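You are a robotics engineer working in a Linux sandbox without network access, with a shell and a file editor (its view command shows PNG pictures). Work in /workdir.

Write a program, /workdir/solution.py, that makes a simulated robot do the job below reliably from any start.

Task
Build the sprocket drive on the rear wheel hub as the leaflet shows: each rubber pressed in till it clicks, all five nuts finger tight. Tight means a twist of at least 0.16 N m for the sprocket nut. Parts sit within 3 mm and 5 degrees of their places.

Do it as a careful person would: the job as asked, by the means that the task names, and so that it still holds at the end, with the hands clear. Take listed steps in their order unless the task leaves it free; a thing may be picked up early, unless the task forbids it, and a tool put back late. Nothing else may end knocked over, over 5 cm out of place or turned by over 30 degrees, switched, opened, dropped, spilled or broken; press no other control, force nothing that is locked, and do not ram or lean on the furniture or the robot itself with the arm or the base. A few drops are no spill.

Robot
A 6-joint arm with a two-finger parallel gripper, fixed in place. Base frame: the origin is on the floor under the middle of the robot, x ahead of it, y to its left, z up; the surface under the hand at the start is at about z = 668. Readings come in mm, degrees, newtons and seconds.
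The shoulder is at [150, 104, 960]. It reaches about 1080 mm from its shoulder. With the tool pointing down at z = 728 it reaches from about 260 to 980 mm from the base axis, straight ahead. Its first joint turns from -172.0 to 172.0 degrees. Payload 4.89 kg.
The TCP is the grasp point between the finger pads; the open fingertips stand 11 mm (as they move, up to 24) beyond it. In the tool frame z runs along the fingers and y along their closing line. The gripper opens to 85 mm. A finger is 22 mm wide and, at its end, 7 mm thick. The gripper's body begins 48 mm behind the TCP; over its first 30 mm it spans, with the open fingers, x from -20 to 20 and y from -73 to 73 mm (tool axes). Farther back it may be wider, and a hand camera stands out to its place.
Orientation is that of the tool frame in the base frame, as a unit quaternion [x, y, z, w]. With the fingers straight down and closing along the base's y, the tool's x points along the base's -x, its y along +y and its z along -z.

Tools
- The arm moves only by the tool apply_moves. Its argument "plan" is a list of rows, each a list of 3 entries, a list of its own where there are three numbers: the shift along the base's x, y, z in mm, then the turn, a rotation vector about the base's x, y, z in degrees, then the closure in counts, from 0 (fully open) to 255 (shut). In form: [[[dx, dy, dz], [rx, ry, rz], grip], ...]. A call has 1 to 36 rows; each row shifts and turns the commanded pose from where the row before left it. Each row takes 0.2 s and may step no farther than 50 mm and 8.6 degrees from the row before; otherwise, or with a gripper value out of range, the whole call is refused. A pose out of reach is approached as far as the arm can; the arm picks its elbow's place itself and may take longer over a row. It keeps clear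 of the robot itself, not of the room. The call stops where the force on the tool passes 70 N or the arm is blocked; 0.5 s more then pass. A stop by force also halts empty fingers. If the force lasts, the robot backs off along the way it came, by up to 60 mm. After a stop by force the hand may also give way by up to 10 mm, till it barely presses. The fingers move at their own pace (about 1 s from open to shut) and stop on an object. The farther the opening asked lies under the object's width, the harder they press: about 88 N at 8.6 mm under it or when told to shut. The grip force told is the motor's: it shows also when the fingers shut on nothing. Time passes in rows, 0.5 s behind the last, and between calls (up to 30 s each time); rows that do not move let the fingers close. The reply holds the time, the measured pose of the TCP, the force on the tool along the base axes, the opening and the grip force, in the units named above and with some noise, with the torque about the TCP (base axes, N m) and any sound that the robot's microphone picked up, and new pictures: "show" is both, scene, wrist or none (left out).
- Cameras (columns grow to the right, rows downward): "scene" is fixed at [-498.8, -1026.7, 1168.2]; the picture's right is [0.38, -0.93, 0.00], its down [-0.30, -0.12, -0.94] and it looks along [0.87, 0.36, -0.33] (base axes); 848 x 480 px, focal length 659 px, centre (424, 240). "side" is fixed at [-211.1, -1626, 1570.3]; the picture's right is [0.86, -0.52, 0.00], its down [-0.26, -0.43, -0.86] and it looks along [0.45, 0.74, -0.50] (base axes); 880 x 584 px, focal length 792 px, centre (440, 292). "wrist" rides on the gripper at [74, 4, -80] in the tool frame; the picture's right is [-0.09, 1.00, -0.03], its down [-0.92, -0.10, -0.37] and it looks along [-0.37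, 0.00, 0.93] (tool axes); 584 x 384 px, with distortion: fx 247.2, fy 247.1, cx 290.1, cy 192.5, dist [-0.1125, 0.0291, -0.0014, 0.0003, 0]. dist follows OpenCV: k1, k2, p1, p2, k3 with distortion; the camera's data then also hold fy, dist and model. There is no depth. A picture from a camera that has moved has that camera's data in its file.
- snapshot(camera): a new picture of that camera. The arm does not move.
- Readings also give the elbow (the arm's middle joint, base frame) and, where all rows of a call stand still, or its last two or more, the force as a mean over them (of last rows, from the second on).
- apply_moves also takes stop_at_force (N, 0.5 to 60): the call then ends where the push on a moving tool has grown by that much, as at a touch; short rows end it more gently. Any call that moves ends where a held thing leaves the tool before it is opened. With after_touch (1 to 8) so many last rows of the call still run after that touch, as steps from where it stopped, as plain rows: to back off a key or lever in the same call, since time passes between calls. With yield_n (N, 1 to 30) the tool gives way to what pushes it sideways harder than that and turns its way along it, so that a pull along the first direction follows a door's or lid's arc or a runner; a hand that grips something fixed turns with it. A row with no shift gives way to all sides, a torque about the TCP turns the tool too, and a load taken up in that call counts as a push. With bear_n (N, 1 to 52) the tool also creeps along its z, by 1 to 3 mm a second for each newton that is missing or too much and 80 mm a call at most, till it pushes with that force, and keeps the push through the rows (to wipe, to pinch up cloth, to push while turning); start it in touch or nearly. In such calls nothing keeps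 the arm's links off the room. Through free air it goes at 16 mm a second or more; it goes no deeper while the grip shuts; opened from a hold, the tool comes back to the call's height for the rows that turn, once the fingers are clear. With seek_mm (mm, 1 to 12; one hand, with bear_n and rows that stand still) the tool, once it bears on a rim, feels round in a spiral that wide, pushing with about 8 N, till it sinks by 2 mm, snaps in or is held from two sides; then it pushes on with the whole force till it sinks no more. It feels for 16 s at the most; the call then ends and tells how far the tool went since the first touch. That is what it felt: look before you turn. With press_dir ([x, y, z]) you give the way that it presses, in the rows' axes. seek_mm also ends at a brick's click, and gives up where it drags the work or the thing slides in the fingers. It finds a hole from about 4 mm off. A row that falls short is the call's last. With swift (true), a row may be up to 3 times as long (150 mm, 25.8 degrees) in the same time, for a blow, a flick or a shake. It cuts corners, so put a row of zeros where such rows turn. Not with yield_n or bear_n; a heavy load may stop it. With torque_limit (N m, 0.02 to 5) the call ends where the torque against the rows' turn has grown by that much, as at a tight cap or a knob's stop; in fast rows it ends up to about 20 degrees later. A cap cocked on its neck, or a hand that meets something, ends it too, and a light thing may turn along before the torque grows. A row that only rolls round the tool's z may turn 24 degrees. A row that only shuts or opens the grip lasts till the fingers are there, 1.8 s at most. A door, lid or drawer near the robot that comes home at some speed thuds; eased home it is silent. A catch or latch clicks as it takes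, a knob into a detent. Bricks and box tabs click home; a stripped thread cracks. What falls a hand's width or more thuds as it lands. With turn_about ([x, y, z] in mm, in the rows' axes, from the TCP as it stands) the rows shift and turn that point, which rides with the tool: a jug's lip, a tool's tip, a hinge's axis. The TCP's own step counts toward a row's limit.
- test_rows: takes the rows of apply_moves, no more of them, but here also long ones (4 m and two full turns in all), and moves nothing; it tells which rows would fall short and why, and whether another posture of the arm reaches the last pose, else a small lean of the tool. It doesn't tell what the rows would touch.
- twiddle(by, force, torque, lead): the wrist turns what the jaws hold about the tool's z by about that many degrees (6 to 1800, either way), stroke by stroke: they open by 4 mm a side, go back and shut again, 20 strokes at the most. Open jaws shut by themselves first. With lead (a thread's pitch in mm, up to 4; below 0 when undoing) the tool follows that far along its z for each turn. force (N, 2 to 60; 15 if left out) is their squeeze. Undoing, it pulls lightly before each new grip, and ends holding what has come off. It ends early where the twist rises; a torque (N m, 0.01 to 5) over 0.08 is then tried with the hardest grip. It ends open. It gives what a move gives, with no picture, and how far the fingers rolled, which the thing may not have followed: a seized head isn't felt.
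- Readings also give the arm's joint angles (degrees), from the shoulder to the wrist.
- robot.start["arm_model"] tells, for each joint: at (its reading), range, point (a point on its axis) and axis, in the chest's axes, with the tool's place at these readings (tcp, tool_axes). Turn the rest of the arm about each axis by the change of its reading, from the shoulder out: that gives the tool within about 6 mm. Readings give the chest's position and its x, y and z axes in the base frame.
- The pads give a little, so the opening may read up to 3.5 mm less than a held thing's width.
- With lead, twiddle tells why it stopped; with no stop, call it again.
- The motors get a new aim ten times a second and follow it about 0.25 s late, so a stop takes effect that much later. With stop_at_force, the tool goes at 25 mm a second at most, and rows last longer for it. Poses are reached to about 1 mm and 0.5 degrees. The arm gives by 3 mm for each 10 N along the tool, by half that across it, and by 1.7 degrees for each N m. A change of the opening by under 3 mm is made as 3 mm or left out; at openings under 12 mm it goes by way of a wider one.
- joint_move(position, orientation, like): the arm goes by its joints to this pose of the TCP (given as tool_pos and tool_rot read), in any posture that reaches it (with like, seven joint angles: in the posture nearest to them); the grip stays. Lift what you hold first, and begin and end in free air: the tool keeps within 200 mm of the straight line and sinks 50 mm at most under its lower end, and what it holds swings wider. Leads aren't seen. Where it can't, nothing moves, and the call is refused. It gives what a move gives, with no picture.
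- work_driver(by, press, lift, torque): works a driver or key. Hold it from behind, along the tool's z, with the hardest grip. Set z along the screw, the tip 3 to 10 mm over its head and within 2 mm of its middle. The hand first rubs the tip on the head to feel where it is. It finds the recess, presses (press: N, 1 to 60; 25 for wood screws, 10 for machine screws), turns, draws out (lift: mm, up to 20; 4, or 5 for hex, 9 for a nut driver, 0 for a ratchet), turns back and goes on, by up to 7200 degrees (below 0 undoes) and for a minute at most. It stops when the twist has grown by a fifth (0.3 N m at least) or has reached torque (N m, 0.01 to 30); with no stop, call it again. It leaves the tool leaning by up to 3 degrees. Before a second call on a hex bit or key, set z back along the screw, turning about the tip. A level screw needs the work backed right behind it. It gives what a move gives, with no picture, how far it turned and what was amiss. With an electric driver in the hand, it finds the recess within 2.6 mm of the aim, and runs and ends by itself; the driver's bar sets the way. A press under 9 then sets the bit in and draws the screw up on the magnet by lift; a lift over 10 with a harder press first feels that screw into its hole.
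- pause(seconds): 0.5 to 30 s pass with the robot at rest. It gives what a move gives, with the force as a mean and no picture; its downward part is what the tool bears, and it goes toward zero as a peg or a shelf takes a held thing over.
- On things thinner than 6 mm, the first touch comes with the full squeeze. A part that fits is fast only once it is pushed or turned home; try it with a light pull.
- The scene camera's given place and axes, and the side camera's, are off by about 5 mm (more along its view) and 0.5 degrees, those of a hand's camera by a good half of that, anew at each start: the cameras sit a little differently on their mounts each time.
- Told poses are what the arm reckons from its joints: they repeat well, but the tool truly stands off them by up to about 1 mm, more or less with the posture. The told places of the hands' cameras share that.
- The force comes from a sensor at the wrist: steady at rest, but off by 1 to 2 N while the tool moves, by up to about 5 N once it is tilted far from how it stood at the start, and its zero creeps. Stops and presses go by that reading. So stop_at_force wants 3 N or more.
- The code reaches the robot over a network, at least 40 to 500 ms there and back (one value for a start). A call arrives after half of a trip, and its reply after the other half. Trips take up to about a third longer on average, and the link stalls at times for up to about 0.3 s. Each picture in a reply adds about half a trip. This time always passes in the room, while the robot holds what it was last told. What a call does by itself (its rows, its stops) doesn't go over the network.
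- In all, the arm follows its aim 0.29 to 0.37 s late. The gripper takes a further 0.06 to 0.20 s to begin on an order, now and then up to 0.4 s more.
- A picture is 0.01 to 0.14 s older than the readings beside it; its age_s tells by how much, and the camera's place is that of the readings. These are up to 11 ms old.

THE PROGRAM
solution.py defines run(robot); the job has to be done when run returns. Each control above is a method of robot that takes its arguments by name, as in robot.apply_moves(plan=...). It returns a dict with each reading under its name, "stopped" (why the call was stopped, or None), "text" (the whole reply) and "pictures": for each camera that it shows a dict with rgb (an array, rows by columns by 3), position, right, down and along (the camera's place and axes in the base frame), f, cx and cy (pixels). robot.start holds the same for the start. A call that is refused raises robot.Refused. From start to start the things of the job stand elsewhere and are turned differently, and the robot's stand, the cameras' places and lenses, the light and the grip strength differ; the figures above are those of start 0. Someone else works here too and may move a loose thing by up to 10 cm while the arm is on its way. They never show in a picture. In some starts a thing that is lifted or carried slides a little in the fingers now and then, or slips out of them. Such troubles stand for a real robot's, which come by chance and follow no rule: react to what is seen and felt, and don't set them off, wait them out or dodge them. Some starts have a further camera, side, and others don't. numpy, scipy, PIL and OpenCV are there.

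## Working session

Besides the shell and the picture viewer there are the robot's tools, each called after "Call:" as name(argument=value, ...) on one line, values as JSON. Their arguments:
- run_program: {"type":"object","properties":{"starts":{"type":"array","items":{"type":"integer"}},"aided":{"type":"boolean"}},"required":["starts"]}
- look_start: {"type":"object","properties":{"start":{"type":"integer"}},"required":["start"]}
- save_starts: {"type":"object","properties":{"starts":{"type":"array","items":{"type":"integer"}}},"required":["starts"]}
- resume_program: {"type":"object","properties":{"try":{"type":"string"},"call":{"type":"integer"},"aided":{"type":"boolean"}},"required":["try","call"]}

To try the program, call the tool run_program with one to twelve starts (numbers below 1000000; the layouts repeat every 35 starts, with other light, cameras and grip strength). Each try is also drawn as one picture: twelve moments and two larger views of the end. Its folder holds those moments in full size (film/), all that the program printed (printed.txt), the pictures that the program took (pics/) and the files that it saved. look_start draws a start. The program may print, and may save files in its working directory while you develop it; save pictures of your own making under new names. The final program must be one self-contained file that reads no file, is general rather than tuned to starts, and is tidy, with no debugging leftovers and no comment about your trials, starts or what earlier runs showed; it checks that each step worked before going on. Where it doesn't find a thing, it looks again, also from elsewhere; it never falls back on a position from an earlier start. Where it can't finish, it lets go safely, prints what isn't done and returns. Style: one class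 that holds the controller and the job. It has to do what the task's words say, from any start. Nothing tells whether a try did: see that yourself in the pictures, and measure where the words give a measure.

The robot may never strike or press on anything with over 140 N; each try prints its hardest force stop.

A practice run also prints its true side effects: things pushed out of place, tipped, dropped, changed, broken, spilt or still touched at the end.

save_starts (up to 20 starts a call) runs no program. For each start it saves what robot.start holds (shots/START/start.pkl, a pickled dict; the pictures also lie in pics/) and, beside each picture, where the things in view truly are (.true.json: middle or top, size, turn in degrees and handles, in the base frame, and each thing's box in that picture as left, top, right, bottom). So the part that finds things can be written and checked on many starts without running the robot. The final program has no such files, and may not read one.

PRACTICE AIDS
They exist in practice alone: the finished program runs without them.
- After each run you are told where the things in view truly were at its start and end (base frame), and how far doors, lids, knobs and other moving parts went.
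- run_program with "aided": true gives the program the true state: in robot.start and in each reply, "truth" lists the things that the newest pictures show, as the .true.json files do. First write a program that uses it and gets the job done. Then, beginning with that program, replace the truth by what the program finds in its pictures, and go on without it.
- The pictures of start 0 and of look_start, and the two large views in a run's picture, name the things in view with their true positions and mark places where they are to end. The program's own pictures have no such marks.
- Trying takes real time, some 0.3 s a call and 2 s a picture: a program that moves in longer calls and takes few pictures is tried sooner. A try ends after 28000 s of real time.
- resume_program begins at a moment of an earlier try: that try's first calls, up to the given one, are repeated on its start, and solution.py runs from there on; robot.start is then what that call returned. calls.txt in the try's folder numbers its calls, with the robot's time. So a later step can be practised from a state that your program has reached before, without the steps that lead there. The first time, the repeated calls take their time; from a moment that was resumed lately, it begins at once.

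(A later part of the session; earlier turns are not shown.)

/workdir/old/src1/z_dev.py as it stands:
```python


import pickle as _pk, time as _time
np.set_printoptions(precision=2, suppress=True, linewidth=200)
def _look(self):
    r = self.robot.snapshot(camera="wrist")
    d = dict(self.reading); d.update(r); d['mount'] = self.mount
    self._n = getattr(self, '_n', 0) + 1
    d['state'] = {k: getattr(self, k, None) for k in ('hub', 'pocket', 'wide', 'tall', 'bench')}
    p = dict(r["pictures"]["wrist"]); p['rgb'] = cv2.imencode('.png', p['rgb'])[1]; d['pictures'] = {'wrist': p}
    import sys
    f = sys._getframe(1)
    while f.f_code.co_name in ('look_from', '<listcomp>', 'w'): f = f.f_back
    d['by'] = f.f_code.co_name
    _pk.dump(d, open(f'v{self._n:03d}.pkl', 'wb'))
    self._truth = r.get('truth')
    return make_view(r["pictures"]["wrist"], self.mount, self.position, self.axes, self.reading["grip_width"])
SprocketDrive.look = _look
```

```bash
cd /workdir && cat src/e_motion.py src/f_find.py
```

```text
class SprocketDrive:
    """The controller and the job. A step that goes wrong raises RuntimeError and is tried again."""

    def __init__(self, robot):
        self.robot = robot
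        self.reading = robot.start
        self.opening = OPEN
        self.ceiling = self.position[2] + 20.0
        self.mount = np.zeros(6)    # the camera's error on its bracket: shift and turn
        self.relief = []            # for each gap, the heights that the hand has to stay over
        self.airway = None          # the heights to stay over on the way from place to place
        self.loose = {}             # where the large parts lie on the bench
        self.hints = {}             # for each kind, places worth a closer look
        self.built = []             # top and radius of the hub and of each part on it
        self.held = None
        self.clicked = False

    # ------------------------------------------------------------ the arm

    @property
    def position(self):
        return np.array(self.reading["tool_pos"], float)

    @property
    def axes(self):
        return Rotation.from_quat(self.reading["tool_rot"]).as_matrix()

    @property
    def push(self):
        return self.reading["wrist_force"][2]

    @property
    def twist(self):
        return self.reading["ft_torque"][2]

    @property
    def pose(self):
        """The hand's pose, its yaw counted so that no change of it crosses the last joint's end."""
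        axes, joints = self.axes, self.reading["joint angles"]
        rough = joints[0] - joints[-1]
        yaw = rough + wrap(bearing(axes[:, 1]) - 90 - rough)
        tilt = np.degrees(np.arctan2(axes[:, 2] @ heading(yaw), -axes[2, 2]))
        return np.r_[self.position, yaw, tilt]

    def send(self, steps, swift=False, **limits):
        """Runs (shift, turn) steps with the present opening. Tells whether a limit ended them."""
        grip = int(round(np.interp(self.opening, WIDTHS, COUNTS)))
        rows = [[[float(v) for v in shift], [float(v) for v in spin], grip] for shift, spin in steps]
        for first in range(0, len(rows), 36):
            self.reading = self.robot.apply_moves(plan=rows[first:first + 36], swift=swift, **limits)
            self.clicked |= any(word in str(self.reading.get("heard")) for word in ("snap", "click"))
            stop = self.reading["stopped"] or ""
            if self.held and ("left the tool" in stop or self.reading["finger_force"] < 3):
                lost, self.held = self.held, None
                self.hints[lost.kind].insert(0, at_height(self.position + self.axes @ lost.top, self.level(lost.kind)))
                raise RuntimeError(f"the {lost.kind} slipped out of the fingers")
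            if stop and not limits:
                raise RuntimeError(stop)
            if stop:
                return True
        return False

    def follow(self, poses, pace=40.0, rate=8.0, **limits):
        """Goes straight from pose to pose, by pace mm and rate degrees a row at most."""
        last, axes, steps = self.pose, self.axes, []
        for pose in poses:
            change = pose - last
            count = int(max(np.linalg.norm(change[:3]) / pace, np.linalg.norm(change[3:]) / rate)) + 1
            for between in np.linspace(last, pose, count + 1)[1:]:
                axes, before = attitude(*between[3:]), axes
                steps.append((change[:3] / count,
                              Rotation.from_matrix(axes @ before.T).as_rotvec(degrees=True)))
            last = pose
        return self.send(steps + [STILL], swift=rate > 8.0, **limits)

    def settle(self, pose):
        """Goes to a pose nearby as exactly as the arm can."""
        self.follow([pose], pace=15.0)
        for _ in range(3):
            if apart(self.position, pose) < 0.35:
                break
            self.send([(0.5 * (pose[:3] - self.position), np.zeros(3)), STILL])

    def rise(self, by):
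        """Raises the hand's aim, whether or not the hand is free to follow."""
        self.send([(UP * by / 3, np.zeros(3))] * 3 + [STILL])

    def feel(self, depth, force, pace=1.0):
        """Goes down by depth (up, if below zero), or till the hand meets this force."""
        count = int(abs(depth) / pace) + 1
        return self.send([(-UP * depth / count, np.zeros(3))] * count + [STILL], stop_at_force=force)

    def grip(self, opening):
        self.opening = float(np.clip(opening, 0.0, OPEN))
        self.send([STILL, STILL])

    def look(self):
        picture = self.robot.snapshot(camera="wrist")["pictures"]["wrist"]
        return make_view(picture, self.mount, self.position, self.axes, self.reading["grip_width"])

    # ------------------------------------------------------------ keeping clear of things

    def map_bench(self, views, centre, radius):
        """Enters what the views show. Round centre, what two of them see replaces older knowledge."""
        seen, bare = np.sum([bare_bench(v, self.grid, self.bench_tint, self.white) for v in views], 0)
        self.bare = (bare > 0) | (self.bare & ((seen < 2) | (apart(self.grid, centre) > radius)))

    def draw_relief(self, without=None):
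        """Works out the heights to stay over, leaving out the part that is to be taken."""
        height = np.maximum(self.towers, 26.0 * self.tall) * ~self.bare
        solids = self.built + [(top, PARTS[kind].radius * self.wide) for kind, top in self.loose.items()
                               if not (without and without.kind == kind)]
        if without:
            height[apart(self.grid, without.top) < 1.12 * PARTS[without.kind].radius * self.wide + 8] = 0
        for top, radius in solids:
            height = np.maximum(height, (top[2] - self.bench) * (apart(self.grid, top) < radius + 1))
        self.relief = [cv2.dilate((height + gap * (height > 0)).astype(np.float32), disc(gap))
                       for gap in GAPS]
        self.airway = np.maximum(self.relief[-1] + 8, np.float32(55.0 * self.tall))

    def height_at(self, layer, points):
        return sample(layer, (points - self.grid[0, 0])[..., :2] / CELL, cv2.INTER_NEAREST)

    def body(self, opening):
        """Points on the hand and on what it holds (tool frame)."""
        return np.vstack([hand_points(opening)] + ([self.held.points] if self.held else []))

    def overlaps(self, pose, body, layers):
        """For each map of heights, by how much the arm would have to rise to stay over it."""
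        points = np.vstack([pose[:3] + body @ attitude(*pose[3:]).T, arm_points(pose)])
        return [(self.bench + self.height_at(layer, points) - points[:, 2]).max() for layer in layers]

    def crowding(self, pose, body):
        """The cost of how near the arm comes to things at this pose."""
        depths = self.overlaps(pose, body, self.relief)
        return sum(cost * (1 + depth / 20) for cost, depth in zip(GAPS.values(), depths) if depth > 0)

    def lifted(self, pose, body):
        """The pose, brought into reach and raised till it is well clear of everything."""
        for _ in range(40):
            pose = drawn_in(pose)
            rise = 0.0 if self.airway is None else self.overlaps(pose, body, [self.airway])[0]
            if rise < 0.1:
                break
            pose = raised(pose, min(rise, 15.0))
        return pose

    def travel(self, goal):
        """Goes up as far as is needed, round the robot's base, and down to the goal."""
        ends = np.array([self.pose, goal])
        body = np.vstack([self.body(self.opening), hand_points(self.reading["grip_width"])])
        count = int(max(apart(*ends) / 36, np.linalg.norm(ends[1, 3:] - ends[0, 3:]) / 7.5)) + 1
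        ends[:, :2] = [(apart(end, ARM.root), bearing(end[:3] - ARM.root)) for end in ends]
        way = np.linspace(*ends, 3 * count + 1)
        way[:, :2] = (ARM.root + way[:, :1] * heading(way[:, 1]))[:, :2]
        for _ in range(2):
            way = np.array([self.lifted(pose, body) for pose in way])
            z = maximum_filter(way[:, 2], 5)
            way[:, 2] = np.minimum(np.maximum.accumulate(z), np.maximum.accumulate(z[::-1])[::-1])
        way = [drawn_in(pose) for pose in way[::3]]
        self.follow([way[0], *way, way[-1], goal])

    def look_from(self, position, roll=0.0):
        """A picture from this place, or from as near to it as the arm can safely be."""
        self.travel(self.lifted(facing(drawn_in(facing(position))[:3], roll), self.body(self.opening)))
        return self.look()

    def free_spot(self, radius, near):
        """A place on the bench with room for a thing of this radius and for the hand round it."""
        def room(blocked):
            return cv2.distanceTransform((~blocked).astype(np.uint8), cv2.DIST_L2, 5) * CELL

        lacks = [radius + 45 - room(~self.bare), 130 - room(self.relief[0] > 70 * self.tall),
                 abs(apart(self.grid, ARM.root) - 600) - 180]
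        cost = apart(self.grid, near) + 30 * np.maximum(lacks, 0).sum(0)
        return at_height(self.grid[np.unravel_index(cost.argmin(), cost.shape)], self.bench)

    # ------------------------------------------------------------ the hub and the bench

    def find_hub(self):
        """Sweeps over the bench at the start's height till the hub is seen from two places."""
        scene = self.robot.start["pictures"]["scene"]
        eye, along = np.array(scene["position"]), np.array(scene["along"])
        level = self.ceiling - 300.0
        aim = eye + along * (level - 100 - eye[2]) / along[2]
        for radius, offset in product((700, 500), (0, -25, 25, -50, 50, -75, 75, -100, 100)):
            angle = np.clip(bearing(aim - ARM.root) + offset, -120, 120)
            view = self.look_from(at_height(ARM.root + radius * heading(angle), self.ceiling))
            score, centre, _, size = spot_hub(view, at_height(self.position, level), 350,
                                              1.035 ** np.arange(-14, 15))
            if score < 0.45:
                continue
            views, sights = [], []
            for side in (-90, 90):
                place = centre + 70 * heading(bearing(centre - ARM.root) + side)
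                view = self.look_from(at_height(place, self.ceiling))
                score, point, pocket, seen = spot_hub(view, centre, 200, size * 1.02 ** np.arange(-3, 4))
                if score > 0.45:
                    views.append(view)
                    sights.append((view.position, point))
            if len(sights) == 2:
                self.hub, self.pocket = crossing(sights), pocket
                self.wide = seen * (view.position[2] - self.hub[2]) / (view.position[2] - level)
                return views
        raise RuntimeError("the hub was not found")

    def measure_hub(self, views):
        """Looks at the hub from all round: its pose and size, and the camera's own error."""
        above = self.hub + 120 * UP
        outward = bearing(self.hub - ARM.root)
        views = views + [self.look_from(above + 70 * heading(outward + side)) for side in (100, -100)]
        views += [self.look_from(above, roll) for roll in (-135, -45, 45, 135)]
        guess = np.r_[self.hub, self.pocket, self.wide, 1.0, self.mount]
        slack = np.r_[9, 9, 9, 3, 0.05, 1e-4, 3, 3, 1e-4, 0.4, 0.4, 0.4]
        guess, _ = fit(hub_shape, guess, slack, views, (10, 8, 5, 3, 2), calibrate=True)
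        guess[5], slack[5] = axle_scale(views, guess[:3], guess[4]), 0.02
        values, support = fit(hub_shape, guess, slack, views, (2, 1.5, 1.5), calibrate=True)
        if support < 0.5:
            raise RuntimeError("the hub could not be measured")
        self.hub, (self.pocket, self.wide, self.tall), self.mount = values[:3], values[3:6], values[6:]
        self.white = tint(colour_at(views, circle(self.hub, 60 * self.wide)[:, :3]))

    def touch(self, point, doubt):
        """Feels with the shut fingers for the surface near this point; gives its height."""
        self.opening = 0.0
        self.travel(facing(point + UP * (tip_length(0.0) + doubt + 10)))
        self.grip(0.0)
        if not self.feel(2 * doubt + 10, 4.0):
            raise RuntimeError("no surface was felt where the pictures show one")
        return self.position[2] - tip_length(0.0)

    def measure_workplace(self):
        """Finds the hub by sight, and the heights of its axle and of the bench by touch."""
        self.measure_hub(self.find_hub())
        self.axle = self.hub + UP * AXLE.height * self.tall
        error = self.touch(self.axle, 15.0) - self.axle[2]
        self.hub, self.axle = self.hub + error * UP, self.axle + error * UP
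        self.mount[2] -= error
        self.bench = self.hub[2] - HUB.face * self.tall
        self.grid = level_grid(at_height(self.hub, self.bench), 760.0, CELL)
        self.bare = np.zeros(self.grid.shape[:2], bool)
        self.towers = np.zeros(self.grid.shape[:2], np.float32)
        self.built = [(self.hub, HUB.flange * self.wide), (self.axle, AXLE.radius * self.wide)]
        self.draw_relief()
        self.survey()
        self.bench = self.touch(self.free_spot(20.0, self.hub), 5.0)

    def survey(self, shift=0.0):
        """Looks over the whole bench from high up, maps it and notes where parts seem to lie."""
        self.opening = OPEN
        reach, outward = apart(self.hub, ARM.root), bearing(self.hub - ARM.root) + shift
        stops = [(reach + 60, a) for a in (0, 20, 40)] + [(460, a) for a in (55, 25, -5, -38)]
        stops.append((reach + 60, -23))
        views = [self.look_from(at_height(ARM.root + r * heading(outward + a), self.bench + 375))
                 for r, a in stops]
        before_hub = (abs(apart(self.grid, self.hub) - 200) < 70) & (apart(self.grid, ARM.root) < reach)
        self.bench_tint = tint(colour_at(views, self.grid[before_hub][::7]))
        self.map_bench(views, self.hub, np.inf)
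        self.towers[:] = 0
        self.hints = {kind: self.sightings(kind, views, 280) for kind in LARGE}
        self.loose = {kind: places[0] for kind, places in self.hints.items() if places}
        known = apart(self.grid, self.hub) < 1.5 * HUB.flange * self.wide
        for kind, place in self.loose.items():
            known |= apart(self.grid, place) < PARTS[kind].radius * self.wide + 10
        self.towers = tall_things(self.grid, self.bare, known)
        self.hints.update({kind: self.sightings(kind, views, 280) for kind in PARTS if kind not in LARGE})
        self.draw_relief()

    # ------------------------------------------------------------ finding parts

    def level(self, kind):
        """How high the top of a part lies as it is laid out."""
        size = PARTS[kind]
        return self.bench + (size.height + getattr(size, "rest", 0.0)) * self.tall

    def coloured(self, kind, views, top):
        size = PARTS[kind]
        radius = size.bore + min(0.6 * (size.radius - size.bore), 6.0)
        colours = [colour_at([view], circle(top, radius * self.wide)[:, :3]) for view in views]
        least_glare = min(colours, key=lambda colour: colour.sum() or np.inf)
        return has_colour(kind, least_glare, self.white)

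    def may_lie_at(self, kind, top):
        taken = [(self.hub, HUB.flange)]
        taken += [(place, PARTS[k].radius) for k, place in self.loose.items() if kind not in LARGE]
        return (all(apart(top, centre) > radius * self.wide for centre, radius in taken)
                and self.height_at(self.towers, top[None])[0] < 100)

    def sightings(self, kind, views, half):
        """The places on the bench at which the views seem to show such a part, likeliest first."""
        found = []
        for view in views:
            centre = at_height(view.position - 74 * view.tool_axes[:, 0], self.level(kind))
            found += [(score, top) for score, top, _ in spot_parts(view, kind, centre, half, self.wide, self.tall)
                      if score > 0.4 and self.may_lie_at(kind, top) and self.coloured(kind, [view], top)]

        def likelihood(top):
            scores = sorted(score for score, other in found if apart(top, other) < 2.5)
            return scores[-1] + 0.3 * sum(scores[-2:-1])

        places = []
        for top in sorted((top for _, top in found), key=likelihood, reverse=True):
            if all(apart(top, place) > 15 for place in places):
                places.append(top)
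        return places

    def look_round(self, place):
        """Two pictures of a place, from its left and from its right."""
        self.opening = OPEN
        first = np.copysign(85.0, self.reading["joint angles"][-1])
        return [self.look_from(place + 140 * UP, roll) for roll in (first, -first)]

    def measure(self, kind, views, top, half, rise=0.01, lean=0.001):
        """The best fit of an upright part within half of top; rise and lean are its slack."""
        def shape(values):
            outline, solids = part_outline(kind, values, self.wide, self.tall)
            return outline, solids + [(*self.hub, self.axle[2], AXLE.radius * self.wide)]

        best = Record(kind=kind, top=top, angle=0.0, lean=np.zeros(2), quality=0.0)
        for view in views:
            spots = spot_parts(view, kind, top, half, self.wide, self.tall)
            for _, spot, angle in [s for s in spots if s[0] > 0.2 and apart(s[1], top) < half][:1]:
                values, _ = fit(shape, np.r_[spot, angle, 0, 0], [2, 2, rise, 5, lean, lean], views)
                outline, solids = shape(values)
                quality = min(agreement(views, ring, solids).mean() for ring in np.split(outline, [36]))
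                if quality > best.quality:
                    best = Record(kind=kind, top=values[:3], angle=values[3], lean=values[4:], quality=quality)
        return best

    def likeness(self, part, views):
        """How much a fit looks like the part: clear edges, bare bench round it, no gear's teeth."""
        if not self.coloured(part.kind, views, part.top):
            return 0.0
        if part.kind in LARGE:
            return part.quality + 0.25
        radius = PARTS[part.kind].radius * self.wide
        rings = [circle(part.top, radius + gap, count=72) for gap in (2.5, 4.0, 6.0, 8.0)]
        teeth = max((agreement(views, ring) < -0.25).mean() for ring in rings)
        bare = self.height_at(self.bare.astype(np.float32), rings[-1][:, :3]).mean()
        return part.quality + 0.25 * bare - 2.0 * max(teeth - 0.1, 0.0)

    def recognise(self, kind, views, place):
        """The part of this kind that stands near place, if there is one."""
        for level in {self.level(kind), self.bench + PARTS[kind].height * self.tall}:
            part = self.measure(kind, views, at_height(place, level), 20.0, rise=2.0)
            if abs(part.top[2] - level) < 3.5 and self.likeness(part, views) > 0.75:
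                part.top[2] = level
                return part
        return None

    def locate(self, kind):
        """Follows up the hints till it has such a part before it; looks over the bench anew if not."""
        for shift in (0.0, 10.0, -10.0):
            if shift:
                self.survey(shift)
            hints, visited = self.hints[kind], []
            while hints and len(visited) < 10:
                place = hints.pop(0)
                if any(apart(place, other) < 15 for other in visited):
                    continue
                visited.append(place)
                views = self.look_round(place)
                self.map_bench(views, place, 130.0)
                part = self.recognise(kind, views, place)
                if part:
                    if kind in LARGE:
                        self.loose[kind] = part.top
                    return part
                self.draw_relief()
                hints[:0] = self.sightings(kind, views, 150)[:2]
        raise LookupError(f"no {kind} was found")
```

```bash
cd /workdir && cat src/g_grasp.py src/h_job.py src/z_dev.py mk.sh lg.sh
```

```text
    # ------------------------------------------------------------ taking and putting down

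    def grasp_pose(self, part, yaw, tilt, aside=0.0):
        """The pose for a grip across a part's middle, or so far aside of it along the closing line."""
        size = PARTS[part.kind]
        foot = part.top[2] - size.height * self.tall
        tips = max(foot + size.grip * self.tall - 0.2 * abs(tilt), (self.bench if aside else foot) + 1.0)
        low = at_height(part.top + aside * heading(yaw + 90), tips)
        return pinch_pose(low, (part.top[2] - low[2]) / 2, yaw, tilt, size.width * self.wide)

    def best_pose(self, poses, body, extra=lambda pose: 0.0, rise=45.0):
        """Of these poses, the one that is clearest of things and can be reached from above."""
        yaw = self.pose[3]
        poses = [pose for pose in poses if in_reach(pose) and in_reach(raised(pose, rise))]
        if not poses:
            raise RuntimeError("the place is out of reach")
        return min(poses, key=lambda p: self.crowding(p, body) + extra(p) + 0.01 * abs(p[3] - yaw))

    def suits(self, part, pose, tilts):
        """Whether a part taken in this pose can go straight to its place."""
        return pose[4] in tilts and (part.kind != "nut" or abs(wrap(pose[3] - part.angle - 30, 60)) < 5)

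    def plan_grasp(self, part, tilts):
        """The best pose in which to take a part. The sprocket is taken by its wall."""
        def awkwardness(pose):
            slant_of_view = max(pose[4] - 23.0, 0.0)
            return 0.4 * abs(pose[4]) + slant_of_view + 35.0 * (not self.suits(part, pose, tilts))

        asides = 54.5 * self.wide * np.array([-1, 1] if part.kind == "sprocket" else [0])
        choices = product(part.angle + np.arange(-360, 360, 10), range(-45, 46, 5), asides)
        poses = [self.grasp_pose(part, *choice) for choice in choices]
        return self.best_pose(poses, hand_points(PARTS[part.kind].width * self.wide + 12), awkwardness)

    def hold(self, part, tilt):
        """Notes how a part, as just seen, sits in the hand."""
        size = PARTS[part.kind]
        foot = part.top - UP * size.height * self.tall
        underside = np.vstack([circle(foot, share * size.radius * self.wide, count=24)[:, :3]
                               for share in (0.1, 0.4, 0.7, 1.0)])
        self.held = Record(kind=part.kind, angle=part.angle - self.pose[3], tilt=tilt,
                           top=(part.top - self.position) @ self.axes,
                           points=(underside - self.position) @ self.axes)

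    def carrying(self, foot, yaw):
        """The pose that has the middle of the held part's underside at foot."""
        top = foot + UP * PARTS[self.held.kind].height * self.tall
        return np.r_[top - attitude(yaw, self.held.tilt) @ self.held.top, yaw, self.held.tilt]

    def pick(self, part, tilts):
        """Comes over a part, looks whether it is still there, and grips it."""
        width = PARTS[part.kind].width * self.wide
        self.draw_relief(without=part)
        pose = self.plan_grasp(part, tilts)
        self.draw_relief()
        self.opening = width + 24
        self.travel(raised(pose, 45.0))
        before, part = part, self.measure(part.kind, [self.look()], part.top, 8.0)
        if part.quality < 0.45:
            raise RuntimeError(f"the {part.kind} is no longer where it was")
        pose[:3] += part.top - before.top
        clear = part.top[2] + 4 - (pose[:3] + hand_points(width) @ attitude(*pose[3:]).T)[:, 2].min()
        self.opening = width + 12
        self.settle(raised(pose, clear))
        if self.feel(self.position[2] - pose[2], 5.0, pace=2.0):
            if self.position[2] > pose[2] + 2.5 + 0.2 * abs(pose[4]):
                raise RuntimeError(f"the fingers met something beside the {part.kind}")
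            self.follow([raised(self.pose, 1.5)])
        self.grip(width - 12)
        if self.reading["finger_force"] < 8 or abs(self.reading["grip_width"] - width) > 8:
            self.grip(width + 12)
            raise RuntimeError(f"the fingers did not close on the {part.kind}")
        part.top -= self.axes[:, 1] * ((pose[:3] - self.position) @ self.axes[:, 1])
        self.hold(part, pose[4])
        self.hints[part.kind] = [place for place in self.hints[part.kind] if apart(place, part.top) > 15]
        self.loose.pop(part.kind, None)
        self.draw_relief(without=part)
        return self.suits(part, pose, tilts)

    def release(self):
        width, self.held = PARTS[self.held.kind].width * self.wide, None
        self.grip(width + 9)

    def put_down(self):
        """Stands the held part on a free spot within easy reach."""
        kind = self.held.kind
        spot = self.free_spot(PARTS[kind].radius * self.wide, self.position)
        poses = [self.carrying(spot + 8 * UP, yaw) for yaw in range(-300, 300, 15)]
        self.travel(self.best_pose(poses, self.body(self.reading["grip_width"] + 9)))
        self.feel(16.0, 5.0)
        self.release()
        self.hints[kind].insert(0, spot)
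        self.bare &= apart(self.grid, spot) > PARTS[kind].radius * self.wide
        if kind in LARGE:
            self.loose[kind] = spot
        self.draw_relief()

    def take(self, kind, mouth, swing):
        """Takes a part so that the hand can bring it over mouth, and turn by swing each way there."""
        size = PARTS[kind]
        tips = mouth + UP * (size.grip * self.tall + HOVER + 4)
        yaw = facing(tips)[3]
        least = next((tilt for tilt in range(0, 30, 5)
                      if all(in_reach(pinch_pose(tips, 5.0, yaw + by, tilt, size.width * self.wide))
                             for by in (-swing, swing))), 30)
        tilts = range(least or -35, 31, 5) if kind in LARGE else [least]
        for _ in range(3):
            part = self.locate(kind)
            self.hints[kind].insert(0, part.top)
            if self.pick(part, tilts):
                return
            self.put_down()
        raise RuntimeError(f"no fitting grip on the {kind} was found")

    def hover_over(self, mouth, yaws):
        """Brings the held part over mouth and measures anew how it sits. Gives the hand's yaw."""
        poses = [self.carrying(mouth + HOVER * UP, yaw) for yaw in yaws]
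        pose = self.best_pose(poses, hand_points(self.reading["grip_width"]), rise=0.0)
        self.travel(pose)
        kind, top = self.held.kind, self.position + self.axes @ self.held.top
        slack = dict(rise=3.0, lean=3.0) if kind in LARGE else {}
        part = self.measure(kind, [self.look()], top, 10.0, **slack)
        if part.quality < 0.3 or np.hypot(*part.lean) > 3 or (not slack and apart(part.top, top) > 2.8):
            raise RuntimeError(f"the {kind} has shifted in the fingers")
        if kind != "rubber":    # a rubber is squeezed out of round
            self.hold(part, pose[4])
        return pose[3]

    def offers(self, mouth, yaw):
        """Holds the part just over mouth, and each further time a little farther beside it."""
        for count in range(10):
            off = 0.6 * np.sqrt(count)
            foot = mouth + off * heading(137.5 * count) + 3 * UP
            self.settle(self.carrying(foot, yaw + 0.4 * off * (-1) ** count))
            yield count

    def insert(self, mouth, yaw, depth):
        """Lowers the held part from mouth by depth and lets it go."""
        for _ in self.offers(mouth, yaw):
            self.feel(depth + 7, 7.0, pace=2.0)
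            if self.carrying(mouth, yaw)[2] - self.position[2] > depth - min(8.0, 0.5 * depth):
                return self.release()
        raise RuntimeError(f"the {self.held.kind} would not go into its place")

    # ------------------------------------------------------------ the leaflet's steps

    def seat(self, kind, place):
        """The middle of a part's top when it is home."""
        return at_height(place, self.hub[2] + PARTS[kind].seat * self.tall)

    def press(self, point, opening, force, start=12.0):
        """Presses the fingertips on a point, till it clicks or with this force.

        Gives how much higher than the point the surface then stands.
        """
        if self.reading["grip_width"] < OPEN - 5:
            self.travel(self.lifted(self.pose, self.body(self.opening)))
        self.opening, self.clicked = opening, False
        poses = [pinch_pose(point + UP, 0.3, yaw, tilt, opening)
                 for yaw in range(-300, 300, 10) for tilt in range(0, 30, 5)]
        pose = self.best_pose(poses, hand_points(opening), lambda p: 200.0 * p[4], rise=start)
        self.travel(raised(pose, start))
        self.settle(raised(pose, start))
        unloaded = self.push
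        self.feel(start + 7, 5.0, pace=2.0)
        for _ in range(10):
            lacking = force - (self.push - unloaded)
            if self.clicked or lacking < 4 or self.position[2] < pose[2] - 6:
                break
            self.rise(-min(lacking, 12.0) / 2.5)
        excess = self.position[2] - pose[2] + 1
        self.rise(5 + (self.push - unloaded) / 2)
        return excess

    def press_home(self, kind, place):
        """Presses a part down in its place, and feels that it sits at the right height."""
        top = self.seat(kind, place)
        if kind == "rubber":
            heights = [self.press(top, 0.0, 60.0)]
        elif kind == "nut":
            heights = [self.press(top, 0.0, 5.0)]
        elif kind == "sprocket":
            heights = [self.press(p, 0.0, 8.0) for p in five(top, 50 * self.wide, self.pocket)[::2]]
        else:
            heights = [self.press(top, 2 * AXLE.radius * self.wide + 3, 12.0, self.axle[2] - top[2] + 5)]
        if np.abs(heights).max() > 2.5:
            raise RuntimeError(f"the {kind} does not sit right")

    def slide_on(self, kind, place):
        """Puts the sleeve or the spacer on the axle."""
        size = PARTS[kind]
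        self.take(kind, self.axle, 20.0)
        yaw = self.hover_over(self.axle, range(-300, 300, 10))
        self.insert(self.axle, yaw, (AXLE.height - size.seat + size.height) * self.tall)

    def put_rubber(self, kind, pocket):
        self.take(kind, pocket, 40.0)
        across = bearing(pocket - self.hub) + np.add.outer(np.arange(-360, 361, 180), [-20, 0, 20])
        self.insert(pocket, self.hover_over(pocket, across.ravel()), (PARTS[kind].grip - 2) * self.tall)

    def put_wheel(self, kind, place):
        """Puts the carrier's pins into the rubbers, or the sprocket's holes over the studs."""
        size = PARTS[kind]
        entry = STUDS.height if kind == "sprocket" else AXLE.height - size.pins
        mouth = place + UP * entry * self.tall
        self.take(kind, mouth, 40.0)
        yaw = self.hover_over(mouth, wrap(self.pocket + 36 - self.held.angle, 72) + np.arange(-288, 289, 72))
        depth = (entry - size.seat + size.height) * self.tall
        if kind == "sprocket":
            depth -= 0.2 * abs(self.held.tilt)
        self.insert(mouth, yaw + wrap(self.pocket + 36 - self.held.angle - yaw, 72), depth)

    def stroke(self, nut, yaw, by, lead=0.0, slowly=False, **limits):
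        """Turns the hand from yaw clockwise round a nut, sinking by lead for each turn."""
        rate = 8.0 if slowly or nut.tilt else 22.0
        poses = [np.r_[nut.top - UP * lead * angle / 360 - attitude(yaw - angle, nut.tilt) @ nut.offset,
                       yaw - angle, nut.tilt]
                 for angle in np.linspace(0, by, int(abs(by) / (rate - 0.7)) + 2)[1:]]
        stopped = self.follow(poses, rate=rate, **limits)
        nut.top = nut.top - UP * lead * (yaw - self.pose[3]) / 360
        return stopped

    def start_nut(self, stud, yaw, by):
        """Turns the held nut onto a stud's first thread, so that it withstands a pull."""
        for _ in self.offers(stud, yaw):
            unloaded = self.push
            self.feel(9.0, 6.0)
            nut = Record(top=self.position + self.axes @ self.held.top - 1.5 * UP,
                         offset=self.held.top, tilt=self.held.tilt)
            self.stroke(nut, yaw, by, STUDS.lead * self.tall, torque_limit=0.2)
            self.rise(6.0)
            if self.push < unloaded - 4:
                nut.top = self.position + self.axes @ nut.offset - UP
                self.rise(-4.0)
                return nut
        raise RuntimeError("the nut would not start on its stud")

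    def put_nut(self, kind, place):
        """Starts a nut, runs it down stroke by stroke and makes it finger tight."""
        stud = place + UP * STUDS.height * self.tall
        self.take(kind, stud, 75.0)
        yaws = [yaw for yaw in range(-300, 300, 2) if in_reach(self.carrying(stud + HOVER * UP, yaw))]
        by = 60 * ((yaws[-1] - yaws[0] - 4) // 60)
        yaw = self.hover_over(stud, [(yaws[0] + yaws[-1] + by) / 2])
        nut = self.start_nut(stud, yaw, by)

        self.held = None
        width = PARTS[kind].width * self.wide
        for _ in range(4500 // by):
            self.grip(width + 9)
            back = 60 * ((yaw - self.pose[3] + 5) // 60)
            first = yaw if abs(self.pose[3] + back - yaw) < 2 else self.pose[3] + back
            self.stroke(nut, first - back, -back)
            self.grip(width - 12)
            near = nut.top[2] < self.seat(kind, place)[2] + 4.0
            if self.stroke(nut, first, by + first - yaw, STUDS.lead * self.tall, near, torque_limit=0.2):
                for step in np.arange(self.pose[3], yaw - by - 2, -2.0)[:15]:
                    self.stroke(nut, step, 2.0, slowly=True)
                    if self.twist > TIGHT:
                        return self.grip(width + 9)
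        raise LookupError("the nut did not get tight")

    def work(self):
        self.measure_workplace()
        pockets = five(self.hub, HUB.pitch * self.wide, self.pocket)
        studs = five(self.hub, STUDS.pitch * self.wide, self.pocket + 36)[[0, 2, 4, 1, 3]]
        steps = [(self.slide_on, "sleeve", self.hub), *[(self.put_rubber, "rubber", p) for p in pockets],
                 (self.put_wheel, "carrier", self.hub), (self.put_wheel, "sprocket", self.hub),
                 *[(self.put_nut, "nut", stud) for stud in studs], (self.slide_on, "spacer", self.hub)]
        for step, kind, place in steps:
            self.attempt(step, kind, place)
            try:
                self.press_home(kind, place)
            except RuntimeError as trouble:
                print(trouble)
            self.built.append((self.seat(kind, place), PARTS[kind].radius * self.wide))
            self.draw_relief()
        self.travel(self.lifted(self.pose, self.body(self.opening)))
        self.travel(drawn_in(raised(self.pose, 120.0)))

    def attempt(self, step, *arguments):
        for _ in range(5):
            try:
                if self.held:
                    self.put_down()
                return step(*arguments)
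            except RuntimeError as trouble:
                print(f"{trouble}; trying again")
        raise LookupError("gave up")


def run(robot):
    try:
        SprocketDrive(robot).work()
    except LookupError as trouble:
        print(trouble)


import pickle as _pk, time as _time, sys as _sys, zlib as _zl
np.set_printoptions(precision=2, suppress=True, linewidth=200)
_NAMES={'sleeve':'distance sleeve','rubber':'cush rubber','nut':'sprocket nut','spacer':'wheel spacer','carrier':'sprocket carrier','sprocket':'rear sprocket'}
def _log(*a): print(*a, file=open('log.txt', 'a'))
def _state(self): return {k: getattr(self, k, None) for k in ('hub', 'pocket', 'wide', 'tall', 'bench', 'white', 'bench_tint', 'axle', 'built', 'ceiling')}
def _dump(self, name):
    open(name + '.z', 'wb').write(_zl.compress(_pk.dumps(dict(_state(self), bare=self.bare, towers=self.towers, origin=self.grid[len(self.grid) // 2, len(self.grid) // 2], hints=self.hints, loose=self.loose))))
def _chain():
    f, names = _sys._getframe(2), []
    while f and f.f_code.co_name not in ('work', 'attempt', 'run'):
        if f.f_code.co_name[0] not in '<_' and f.f_code.co_name not in ('send', 'look_from'): names.append(f.f_code.co_name)
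        f = f.f_back
    return '>'.join(names[::-1])
class _Spy:
    def __init__(s, robot, job): s.r, s.job, s.n = robot, job, 0
    def __getattr__(s, k):
        a = getattr(s.r, k)
        if k in ('start', 'Refused', 'test_rows'): return a
        def _call(**kw):
            r = a(**kw); J = s.job; s.n += 1
            if k == 'snapshot':
                J._n = getattr(J, '_n', 0) + 1
                d = dict(J.reading); d.update(r); d['mount'] = J.mount.copy(); d['state'] = _state(J); d['held'] = J.held and dict(vars(J.held)); d['by'] = _chain()
                d['pictures'] = {c: dict(p, rgb=cv2.imencode('.png', p['rgb'])[1]) for c, p in r['pictures'].items()}
                _pk.dump(d, open(f'v{J._n:03d}.pkl', 'wb')); J._truth = r.get('truth')
                _log(f'   look v{J._n:03d}', d['by'])
                return r
            skip = ('stopped','text','clock','tool_pos','tool_rot','wrist_force','ft_torque','grip_width','finger_force','joint angles','elbow','chest position','chest axes','truth','pictures',"joints allow a turn about the tool's z of", 'mean force')
            j = r['joint angles']
            _log(f"{s.n} t{r['clock']:.0f} {_chain()} d{np.array(r['tool_pos']) - getattr(J, 'hub', 0)} j{j[-1]} F{r['wrist_force']} T{r['ft_torque']} w{r['grip_width']} f{r['finger_force']}", ('STOP ' + r['stopped'][:90]) if r['stopped'] else '', {k: v for k, v in r.items() if k not in skip and not k.startswith('stop')} or '')
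            return r
        return _call
def _wrap(name, after):
    old = getattr(SprocketDrive, name)
    def _w(self, *a, **k):
        out = old(self, *a, **k); after(self, out, *a); return out
    setattr(SprocketDrive, name, _w)
def _init(self, out, robot):
    self.robot = _Spy(robot, self); self._truth = None
    if 'truth' in robot.start: _pk.dump(robot.start['truth'], open('truth.pkl', 'wb'))
def _measured(self, p, kind, *a):
    L = [t for t in self._truth or [] if t['name'] == _NAMES[kind]]; s = ''
    if L:
        t = min(L, key=lambda t: apart(t['centre'], p.top)); s = f"err{p.top - UP * PARTS[kind].height * self.tall / 2 - t['centre']} yaw{t['yaw']} tilt{t.get('tilt')}"
    _log(f'   measure {kind} q{p.quality:.2f} d{p.top - self.hub} a{p.angle:.1f} lean{p.lean}', s)
_wrap('__init__', _init); _wrap('measure', _measured)
_wrap('survey', lambda self, *a: (_dump(self, f'map{self._n:03d}'), _log('   survey', self.hub, self.wide, self.tall, self.bench, self.mount)))
_wrap('press', lambda self, out, *a: _log(f'   excess {out:.1f} clicked {self.clicked}'))
_print = print
def print(*a, **k):
    _print(*a, **k)
    if not k: _print('PRINT', *a, file=open('log.txt', 'a'))
#!/bin/bash
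# usage: mk.sh [extra files...]
cd /workdir/src; cat [a-w]_*.py "$@" > ../solution.py; python3 -m py_compile ../solution.py; wc -l ../solution.py
#!/bin/bash
# usage: lg.sh run from to : compact log lines
sed -n "$2,$3p" /workdir/runs/$1/log.txt | sed -E 's/>follow//; s/put_[a-z]+>//; s/slide_on>//; s/stopped in row ([0-9]+): /r\1 /; s/the force on the tool changed by as much as was asked[^{]*/force /; s/the torque grew[^{]*/torque /; s/ lean\[ ?-?0\. +-?0\. ?\]//; s/  +/ /g; s/T\[[^,]*, [^,]*, /T[/' | cut -c1-170
```

```bash
cd /workdir && cat tmp/lib.py tmp/ed.py tmp/see.py tmp/t34.py tmp/t30.py; ls runs; ls runs/015_start18 | head -30; df -h /workdir | tail -1
```

```text
import glob,os
open('/workdir/tmp/_all.py','w').write(''.join(open(_f).read() for _f in sorted(glob.glob('/workdir/src/[a-w]_*.py'))))
exec(compile(open('/workdir/tmp/_all.py').read(),'/workdir/tmp/_all.py','exec'))
import pickle,time,json,sys
from mont import mont
np.set_printoptions(precision=2, suppress=True, linewidth=200)
def D(path):
    d=pickle.load(open(path,'rb')); p=d['pictures']['wrist']
    if p['rgb'].ndim<3: p['rgb']=cv2.imdecode(p['rgb'],1)
    return d
def V(d,mount=None):
    if isinstance(d,str): d=D(d)
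    v=make_view(d['pictures']['wrist'],d['mount'] if mount is None else mount,np.array(d['tool_pos']),Rotation.from_quat(d['tool_rot']).as_matrix(),d['grip_width']); v.d=d
    return v
def RUN(r): return [D(f) for f in sorted(glob.glob(f'/workdir/runs/{r}/v*.pkl'))]
def TRUTH(r): return pickle.load(open(f'/workdir/runs/{r}/truth.pkl','rb'))
def gam(im): return (255*np.clip(im/max(np.percentile(im,99.5),1),0,1)**0.75).astype(np.uint8)
NAMES={'sleeve':'distance sleeve','rubber':'cush rubber','nut':'sprocket nut','spacer':'wheel spacer','carrier':'sprocket carrier','sprocket':'rear sprocket'}

class Fake:
    """kinematic stand-in for the robot"""
    class Refused(Exception): pass
    def __init__(s,pose):
        s.p=np.array(pose[:3],float); s.R=attitude(*pose[3:]); s.t=0; s.w=85.; s.path=[]; s.start=s.read()
    def read(s):
        yaw=bearing(s.R[:,1])-90; tilt=np.degrees(np.arctan2(s.R[:,2]@heading(yaw),-s.R[2,2])); a=posture(np.r_[s.p,yaw,tilt])
        if a.stretch>815 or abs(a.roll)>174: print('OUT',a.stretch,a.roll)
        s.path.append(np.r_[s.p,yaw,tilt])
        return {'tool_pos':s.p.copy(),'tool_rot':Rotation.from_matrix(s.R).as_quat(),'joint angles':[a.swing,0,0,0,0,0,a.roll],'stopped':None,'finger_force':50,'grip_width':s.w,'clock':s.t}
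    def apply_moves(s,plan,**k):
        for d,r,g in plan:
            assert np.linalg.norm(d)<=50 and np.linalg.norm(r)<=8.6,(d,r)
            s.p+=d; s.R=turn(r)@s.R; s.t+=.2; s.w=np.interp(g,COUNTS[::-1],WIDTHS[::-1]); o=s.read()
        s.t+=.7
        return o
import zlib
def JOB(r,name='map0'):
    m=pickle.loads(zlib.decompress(open(f'/workdir/runs/{r}/{name}.z','rb').read()))
    J=SprocketDrive(Fake(facing(at_height(m['hub']*.8,m['ceiling'])))); vars(J).update(m)
    J.grid=level_grid(m['origin'],760.,CELL); J.built=[(J.hub,HUB.flange*J.wide),(J.axle,AXLE.radius*J.wide)]; J.draw_relief(); return J
R11=[f'011_start{s}' for s in (0,7,20,34,11,24,28,31)]
def PAIRS(r):
    ds=[d for d in RUN(r) if d['by']=='look_round']; return [(ds[i]['note'],[V(ds[i]),V(ds[i+1])]) for i in range(0,len(ds)-1,2)]
def sub(f,a,b):
    f='/workdir/src/'+f if '/' not in f else f
    s=open(f).read(); assert s.count(a)==1,(f,s.count(a),a); open(f,'w').write(s.replace(a,b))
def between(f,a,b,new):
    f='/workdir/src/'+f
    s=open(f).read(); i=s.index(a); j=s.index(b,i+1) if b else len(s); open(f,'w').write(s[:i]+new+s[j:])
from lib import *
# see.py cols scale run:n[:x0,y0,x1,y1] ...
ims=[]
for a in sys.argv[3:]:
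    r,n,*c=a.split(':'); im=D(f'/workdir/runs/{r}/v{int(n):03d}.pkl')['pictures']['wrist']['rgb']
    if c: x0,y0,x1,y1=map(int,c[0].split(',')); im=im[y0:y1,x0:x1]
    ims.append(gam(im.astype(float)))
mont(ims,int(sys.argv[1]),'m.png',float(sys.argv[2]))
from lib import *
ims=[]
for r,k,p in [('015_start18','rubber',(610,19)),('015_start1','nut',(567,785)),('015_start11','sleeve',(516,461))]:
    maps=sorted(glob.glob(f'/workdir/runs/{r}/map*.z'))
    for m in maps:
        J=JOB(r,m.split('/')[-1][:-2]); print(r,m[-8:],len(J.hints[k]),[i for i,h in enumerate(J.hints[k]) if apart(h,p)<10],'tower',J.height_at(J.towers,at_height(p,0)[None]))
    top=at_height(p,J.level(k)); n=0
    for i,d in enumerate(RUN(r)):
        if 'survey' in d['by'] and i<22 or ('look_round' in d['by'] and apart(d['tool_pos'],p)<30):
            v=V(d); px=project(v,top)
            if sample(v.clear,px[None])[0]>.5 and n<8:
                s=spot_parts(v,k,top,10,J.wide,J.tall); s=[x for x in s if apart(x[1],top)<4]
                print('  ',i+1,d['by'][-16:],s and round(s[0][0],2),J.coloured(k,[v],top),tint(colour_at([v],circle(top,11.5*J.wide)[:,:3]))-J.white); n+=1
                ims.append(gam(cv2.getRectSubPix(v.rgb,(64,64),tuple(px))))
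    ims+=[np.zeros((64,64,3),np.uint8)]*(8-n)
mont(ims,8,'m.png',2.5)
from lib import *
P=pickle.load(open('parts.pkl','rb'))
def worst(J,pose,body):
    pts=np.vstack([pose[:3]+body@attitude(*pose[3:]).T, arm_points(pose)]); s=''
    for gap,layer in zip(GAPS,J.relief):
        d=J.bench+J.height_at(layer,pts)-pts[:,2]; i=d.argmax()
        if d[i]>0:
            return f'gap{gap} d{d[i]:.0f} '+(str(body[i].round()) if i<len(body) else f'arm{(i-len(body))//130}')+f' z{pts[i,2]-J.bench:.0f} hub{apart(pts[i],J.hub):.0f}'
    return 'free'
for r in R11:
    J=JOB(r,'map1'); print(r,round(J.wide,2),round(J.tall,2)); b0=list(J.built); lo=J.loose
    for q in P[r]:
      k=q.kind
      for late in ([1,0] if k in('nut','spacer','sprocket') else [0]):
        J.built=b0+[(J.seat('rubber'),56*J.wide)]+late*[(J.seat('sprocket'),71.5*J.wide),(J.seat('nut'),62*J.wide)]
        J.loose={} if late else lo
        J.draw_relief(q); t0=time.time(); tl=range(-20,31,5) if k in LARGE else [0]
        g=J.plan_grasp(q,tl); body=hand_points(PARTS[k].width*J.wide+12); c=J.crowding(g,body)
        if c>30 or g[4]:
            print(f'  {k} late{late} R{apart(q.top,ARM.root):.0f} h{apart(q.top,J.hub):.0f} roll {posture(g).roll:.0f} tilt {g[4]:.0f} suits {J.suits(q,g,tl)} c{c:.0f}',worst(J,g,body),f'{time.time()-t0:.1f}s')
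        if c<100: break
003_start3
004_start3
005_start3
006_start0
006_start20
006_start34
006_start7
007_start3
008_start3
009_start3
010_start18
010_start5
011_start0
011_start11
011_start20
011_start24
011_start28
011_start31
011_start34
011_start7
012_start0
012_start5
013_start5
014_start18
014_start3
014_start31
014_start34
015_start1
015_start11
015_start18
015_start2
015_start24
015_start31
015_start34
015_start7
calls.txt
film
film.png
log.txt
map020.z
map070.z
map098.z
pics
printed.txt
solution.py
truth.pkl
v001.pkl
v002.pkl
v003.pkl
v004.pkl
v005.pkl
v006.pkl
v007.pkl
v008.pkl
v009.pkl
v010.pkl
v011.pkl
v012.pkl
v013.pkl
v014.pkl
v015.pkl
v016.pkl
v017.pkl
v018.pkl
v019.pkl
/dev/vda        252G  3.1G   79G   4% /
```

```bash
cd /workdir && for s in 18 1 11 24; do echo == $s; cat runs/015_start$s/printed.txt | head; done; grep -n "look\|measure\|PRINT" runs/015_start18/log.txt | sed -n 60,130p | cut -c1-170
```

```text
== 18
no rubber was found
== 1
no nut was found
== 11
the sleeve would not go into its place; trying again
the sleeve would not go into its place; trying again
the sleeve slipped out of the fingers; trying again
the nut slipped out of the fingers; trying again
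== 24
the fingers met something beside the nut; trying again
the fingers met something beside the nut; trying again
the fingers met something beside the nut; trying again
the fingers met something beside the nut; trying again
the fingers met something beside the nut; trying again
gave up
78:   measure rubber q0.86 d[-289.31  202.23  -50.49] a24.0 lean[-0.  0.] err[ 0.33 -0.31  0.24] yaw-6.0 tilt0
80:   look v027 put_rubber>take>pick>look
81:   measure rubber q0.80 d[-289.49  202.04  -50.32] a52.0 lean[-0.  0.] err[ 0.15 -0.5   0.41] yaw-6.0 tilt0
86:   look v028 put_rubber>hover_over>look
87:   measure rubber q0.95 d[48.48  9.58 36.78] a0.0 lean[-0.  0.] err[0.12 0.04 0.51] yaw-69.0 tilt1
103:94 t236 put_rubber>take>locate>look_round>travel>follow d[-225.65  -26.16   89.44] j-84.4 F[0.3, 0.3, 0.1] T[-0.06, 0.03, -0.01] w85.1 f0.0  
104:   look v029 put_rubber>take>locate>look_round>look
105:96 t243 put_rubber>take>locate>look_round>travel>follow d[-225.55  -26.16   89.64] j84.8 F[0.9, 0.0, 0.1] T[0.0, 0.11, -0.01] w85.1 f0.1  
106:   look v030 put_rubber>take>locate>look_round>look
107:   measure rubber q0.82 d[-225.68  -27.23  -50.61] a40.0 lean[-0.  0.] err[-0.03 -0.76  0.12] yaw52.0 tilt0
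109:   look v031 put_rubber>take>pick>look
110:   measure rubber q0.81 d[-225.75  -26.66  -50.32] a-0.0 lean[-0.  0.] err[-0.1  -0.2   0.41] yaw52.0 tilt0
118:   look v032 put_rubber>hover_over>look
119:   measure rubber q0.45 d[ 4.97 48.58 37.38] a32.0 lean[0. 0.] err[-1.39  1.04  1.11] yaw51.0 tilt1
138:125 t292 put_rubber>take>locate>look_round>travel>follow d[ -49.05 -154.46   90.04] j84.9 F[0.3, 0.5, 0.6] T[-0.07, 0.05, -0.01] w85.1 f0.0  
139:   look v033 put_rubber>take>locate>look_round>look
140:127 t299 put_rubber>take>locate>look_round>travel>follow d[ -49.15 -154.06   89.94] j-84.7 F[0.1, 0.4, 0.3] T[-0.09, 0.0, 0.0] w85.1 f0.1  
141:   look v034 put_rubber>take>locate>look_round>look
142:   measure rubber q0.83 d[ -49.24 -154.66  -50.77] a56.0 lean[-0.  0.] err[-0.59 -0.19 -0.04] yaw-19.0 tilt0
144:   look v035 put_rubber>take>pick>look
145:   measure rubber q0.91 d[ -49.37 -154.48  -50.32] a16.0 lean[0. 0.] err[-0.73 -0.01  0.41] yaw-19.0 tilt0
150:   look v036 put_rubber>hover_over>look
151:   measure rubber q0.78 d[-44.2   21.3   37.78] a24.0 lean[0. 0.] err[-0.56 -0.24  0.51] yaw-9.0 tilt0
168:151 t343 put_rubber>take>locate>look_round>travel>follow d[-107.75   21.74   89.34] j-84.8 F[0.3, 0.3, 0.1] T[-0.03, 0.03, 0.0] w84.7 f0.1  
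169:   look v037 put_rubber>take>locate>look_round>look
170:153 t350 put_rubber>take>locate>look_round>travel>follow d[-107.75   21.84   89.34] j85.1 F[0.2, -0.1, 0.2] T[0.01, 0.02, -0.03] w84.7 f0.1  
171:   look v038 put_rubber>take>locate>look_round>look
172:   measure rubber q0.80 d[-109.02   21.05  -50.82] a16.0 lean[-0.  0.] err[-0.37 -0.49 -0.09] yaw-112.0 tilt0
173:155 t353 put_rubber>take>locate>look_round>travel>follow d[-220.55   71.34   89.74] j85.1 F[0.4, 0.2, 0.2] T[-0.05, 0.04, 0.0] w84.7 f0.0  
174:   look v039 put_rubber>take>locate>look_round>look
175:157 t360 put_rubber>take>locate>look_round>travel>follow d[-220.45   71.54   89.84] j-85.1 F[0.3, 0.3, 0.4] T[-0.05, 0.03, -0.01] w84.7 f0.0  
176:   look v040 put_rubber>take>locate>look_round>look
177:   measure rubber q0.86 d[-220.44   71.83  -50.8 ] a20.0 lean[0. 0.] err[ 0.2  -0.71 -0.07] yaw-107.0 tilt0
179:   look v041 put_rubber>take>pick>look
180:   measure rubber q0.88 d[-219.96   71.84  -50.32] a32.0 lean[-0.  0.] err[ 0.68 -0.69  0.41] yaw-107.0 tilt0
188:   look v042 put_rubber>hover_over>look
189:   measure rubber q0.82 d[-33.21 -36.47  36.57] a40.0 lean[-0.  0.] err[ 0.43 -1.    0.3 ] yaw-120.0 tilt0
209:187 t409 put_rubber>take>locate>look_round>travel>follow d[-108.75   20.24   90.44] j-84.6 F[0.7, 0.2, -0.2] T[-0.04, 0.08, -0.01] w85.1 f0.1  
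210:   look v043 put_rubber>take>locate>look_round>look
211:189 t416 put_rubber>take>locate>look_round>travel>follow d[-108.55   20.44   90.54] j84.7 F[0.0, 0.2, 0.3] T[-0.05, -0.01, -0.01] w85.1 f0.0  
212:   look v044 put_rubber>take>locate>look_round>look
213:   measure rubber q0.80 d[-108.99   21.07  -50.71] a36.0 lean[-0. -0.] err[-0.34 -0.47  0.02] yaw-112.0 tilt0
214:191 t419 put_rubber>take>locate>look_round>travel>follow d[-151.65   44.64   89.84] j85.1 F[0.3, 0.1, 0.1] T[-0.03, 0.04, -0.01] w85.1 f0.0  
215:   look v045 put_rubber>take>locate>look_round>look
216:193 t426 put_rubber>take>locate>look_round>travel>follow d[-151.65   45.14   89.34] j-84.8 F[-0.4, 0.3, 0.1] T[-0.06, -0.06, -0.01] w85.1 f0.0  
217:   look v046 put_rubber>take>locate>look_round>look
218:   measure rubber q0.22 d[-153.87   47.12  -48.28] a40.0 lean[-0. -0.] err[-45.23  25.58   2.45] yaw-112.0 tilt0
219:195 t430 put_rubber>take>locate>look_round>travel>follow d[ -37.35 -311.26   89.54] j-85.4 F[0.3, 0.0, 0.2] T[-0.03, 0.07, 0.0] w85.1 f0.1  
220:   look v047 put_rubber>take>locate>look_round>look
221:197 t437 put_rubber>take>locate>look_round>travel>follow d[ -37.35 -311.06   89.64] j85.1 F[0.2, 0.4, 0.0] T[-0.07, 0.04, -0.02] w85.1 f0.1  
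222:   look v048 put_rubber>take>locate>look_round>look
223:   measure rubber q0.46 d[ -31.84 -315.5   -53.12] a44.0 lean[ 0. -0.] err[   1.8  -280.03  -62.39] yaw-118.0 tilt0
224:199 t440 put_rubber>take>locate>look_round>travel>follow d[ -63.35 -239.76   89.34] j85.1 F[-0.3, -0.6, 0.1] T[0.1, -0.04, 0.01] w85.1 f0.1  
225:   look v049 put_rubber>take>locate>look_round>look
226:201 t447 put_rubber>take>locate>look_round>travel>follow d[ -63.35 -239.66   89.14] j-85.3 F[0.2, 0.3, 0.3] T[-0.06, 0.04, 0.01] w85.1 f0.0  
227:   look v050 put_rubber>take>locate>look_round>look
228:   measure rubber q0.27 d[ -69.93 -241.53  -49.48] a40.0 lean[-0. -0.] err[ -36.29 -206.07  -58.75] yaw-118.0 tilt0
229:203 t451 put_rubber>take>locate>look_round>travel>follow d[ -34.65 -466.26   90.04] j-85.0 F[0.1, 0.5, 0.2] T[-0.08, 0.0, -0.03] w85.1 f0.0  
230:   look v051 put_rubber>take>locate>look_round>look
231:205 t458 put_rubber>take>locate>look_round>travel>follow d[ -34.45 -466.76   89.84] j84.7 F[-0.3, 0.4, 0.0] T[-0.07, -0.05, -0.02] w85.1 f0.1  
232:   look v052 put_rubber>take>locate>look_round>look
233:   measure rubber q0.39 d[ -21.77 -470.95  -51.97] a16.0 lean[-0. -0.] err[  11.87 -435.49  -61.24] yaw-118.0 tilt0
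234:207 t462 put_rubber>take>locate>look_round>travel>follow d[ -24.75 -318.56   90.34] j85.3 F[0.2, 0.3, 0.1] T[-0.04, 0.04, -0.01] w85.1 f0.0  
235:   look v053 put_rubber>take>locate>look_round>look
236:209 t468 put_rubber>take>locate>look_round>travel>follow d[ -24.25 -318.46   90.14] j-84.9 F[0.1, 0.3, -0.1] T[-0.07, -0.01, -0.02] w85.1 f0.1  
237:   look v054 put_rubber>take>locate>look_round>look
238:   measure rubber q0.53 d[ -31.55 -316.63  -50.43] a0.0 lean[ 0. -0.] err[   2.1  -281.17  -59.7 ] yaw-118.0 tilt0
239:211 t473 put_rubber>take>locate>look_round>travel>follow d[ 194.95 -183.86   89.44] j-84.9 F[-0.2, 0.5, 0.3] T[-0.09, -0.04, -0.01] w85.1 f0.0  
240:   look v055 put_rubber>take>locate>look_round>look
241:213 t479 put_rubber>take>locate>look_round>travel>follow d[ 195.05 -183.66   89.44] j85.0 F[0.3, 0.1, 0.0] T[-0.03, 0.05, 0.0] w85.1 f0.1  
242:   look v056 put_rubber>take>locate>look_round>look
```

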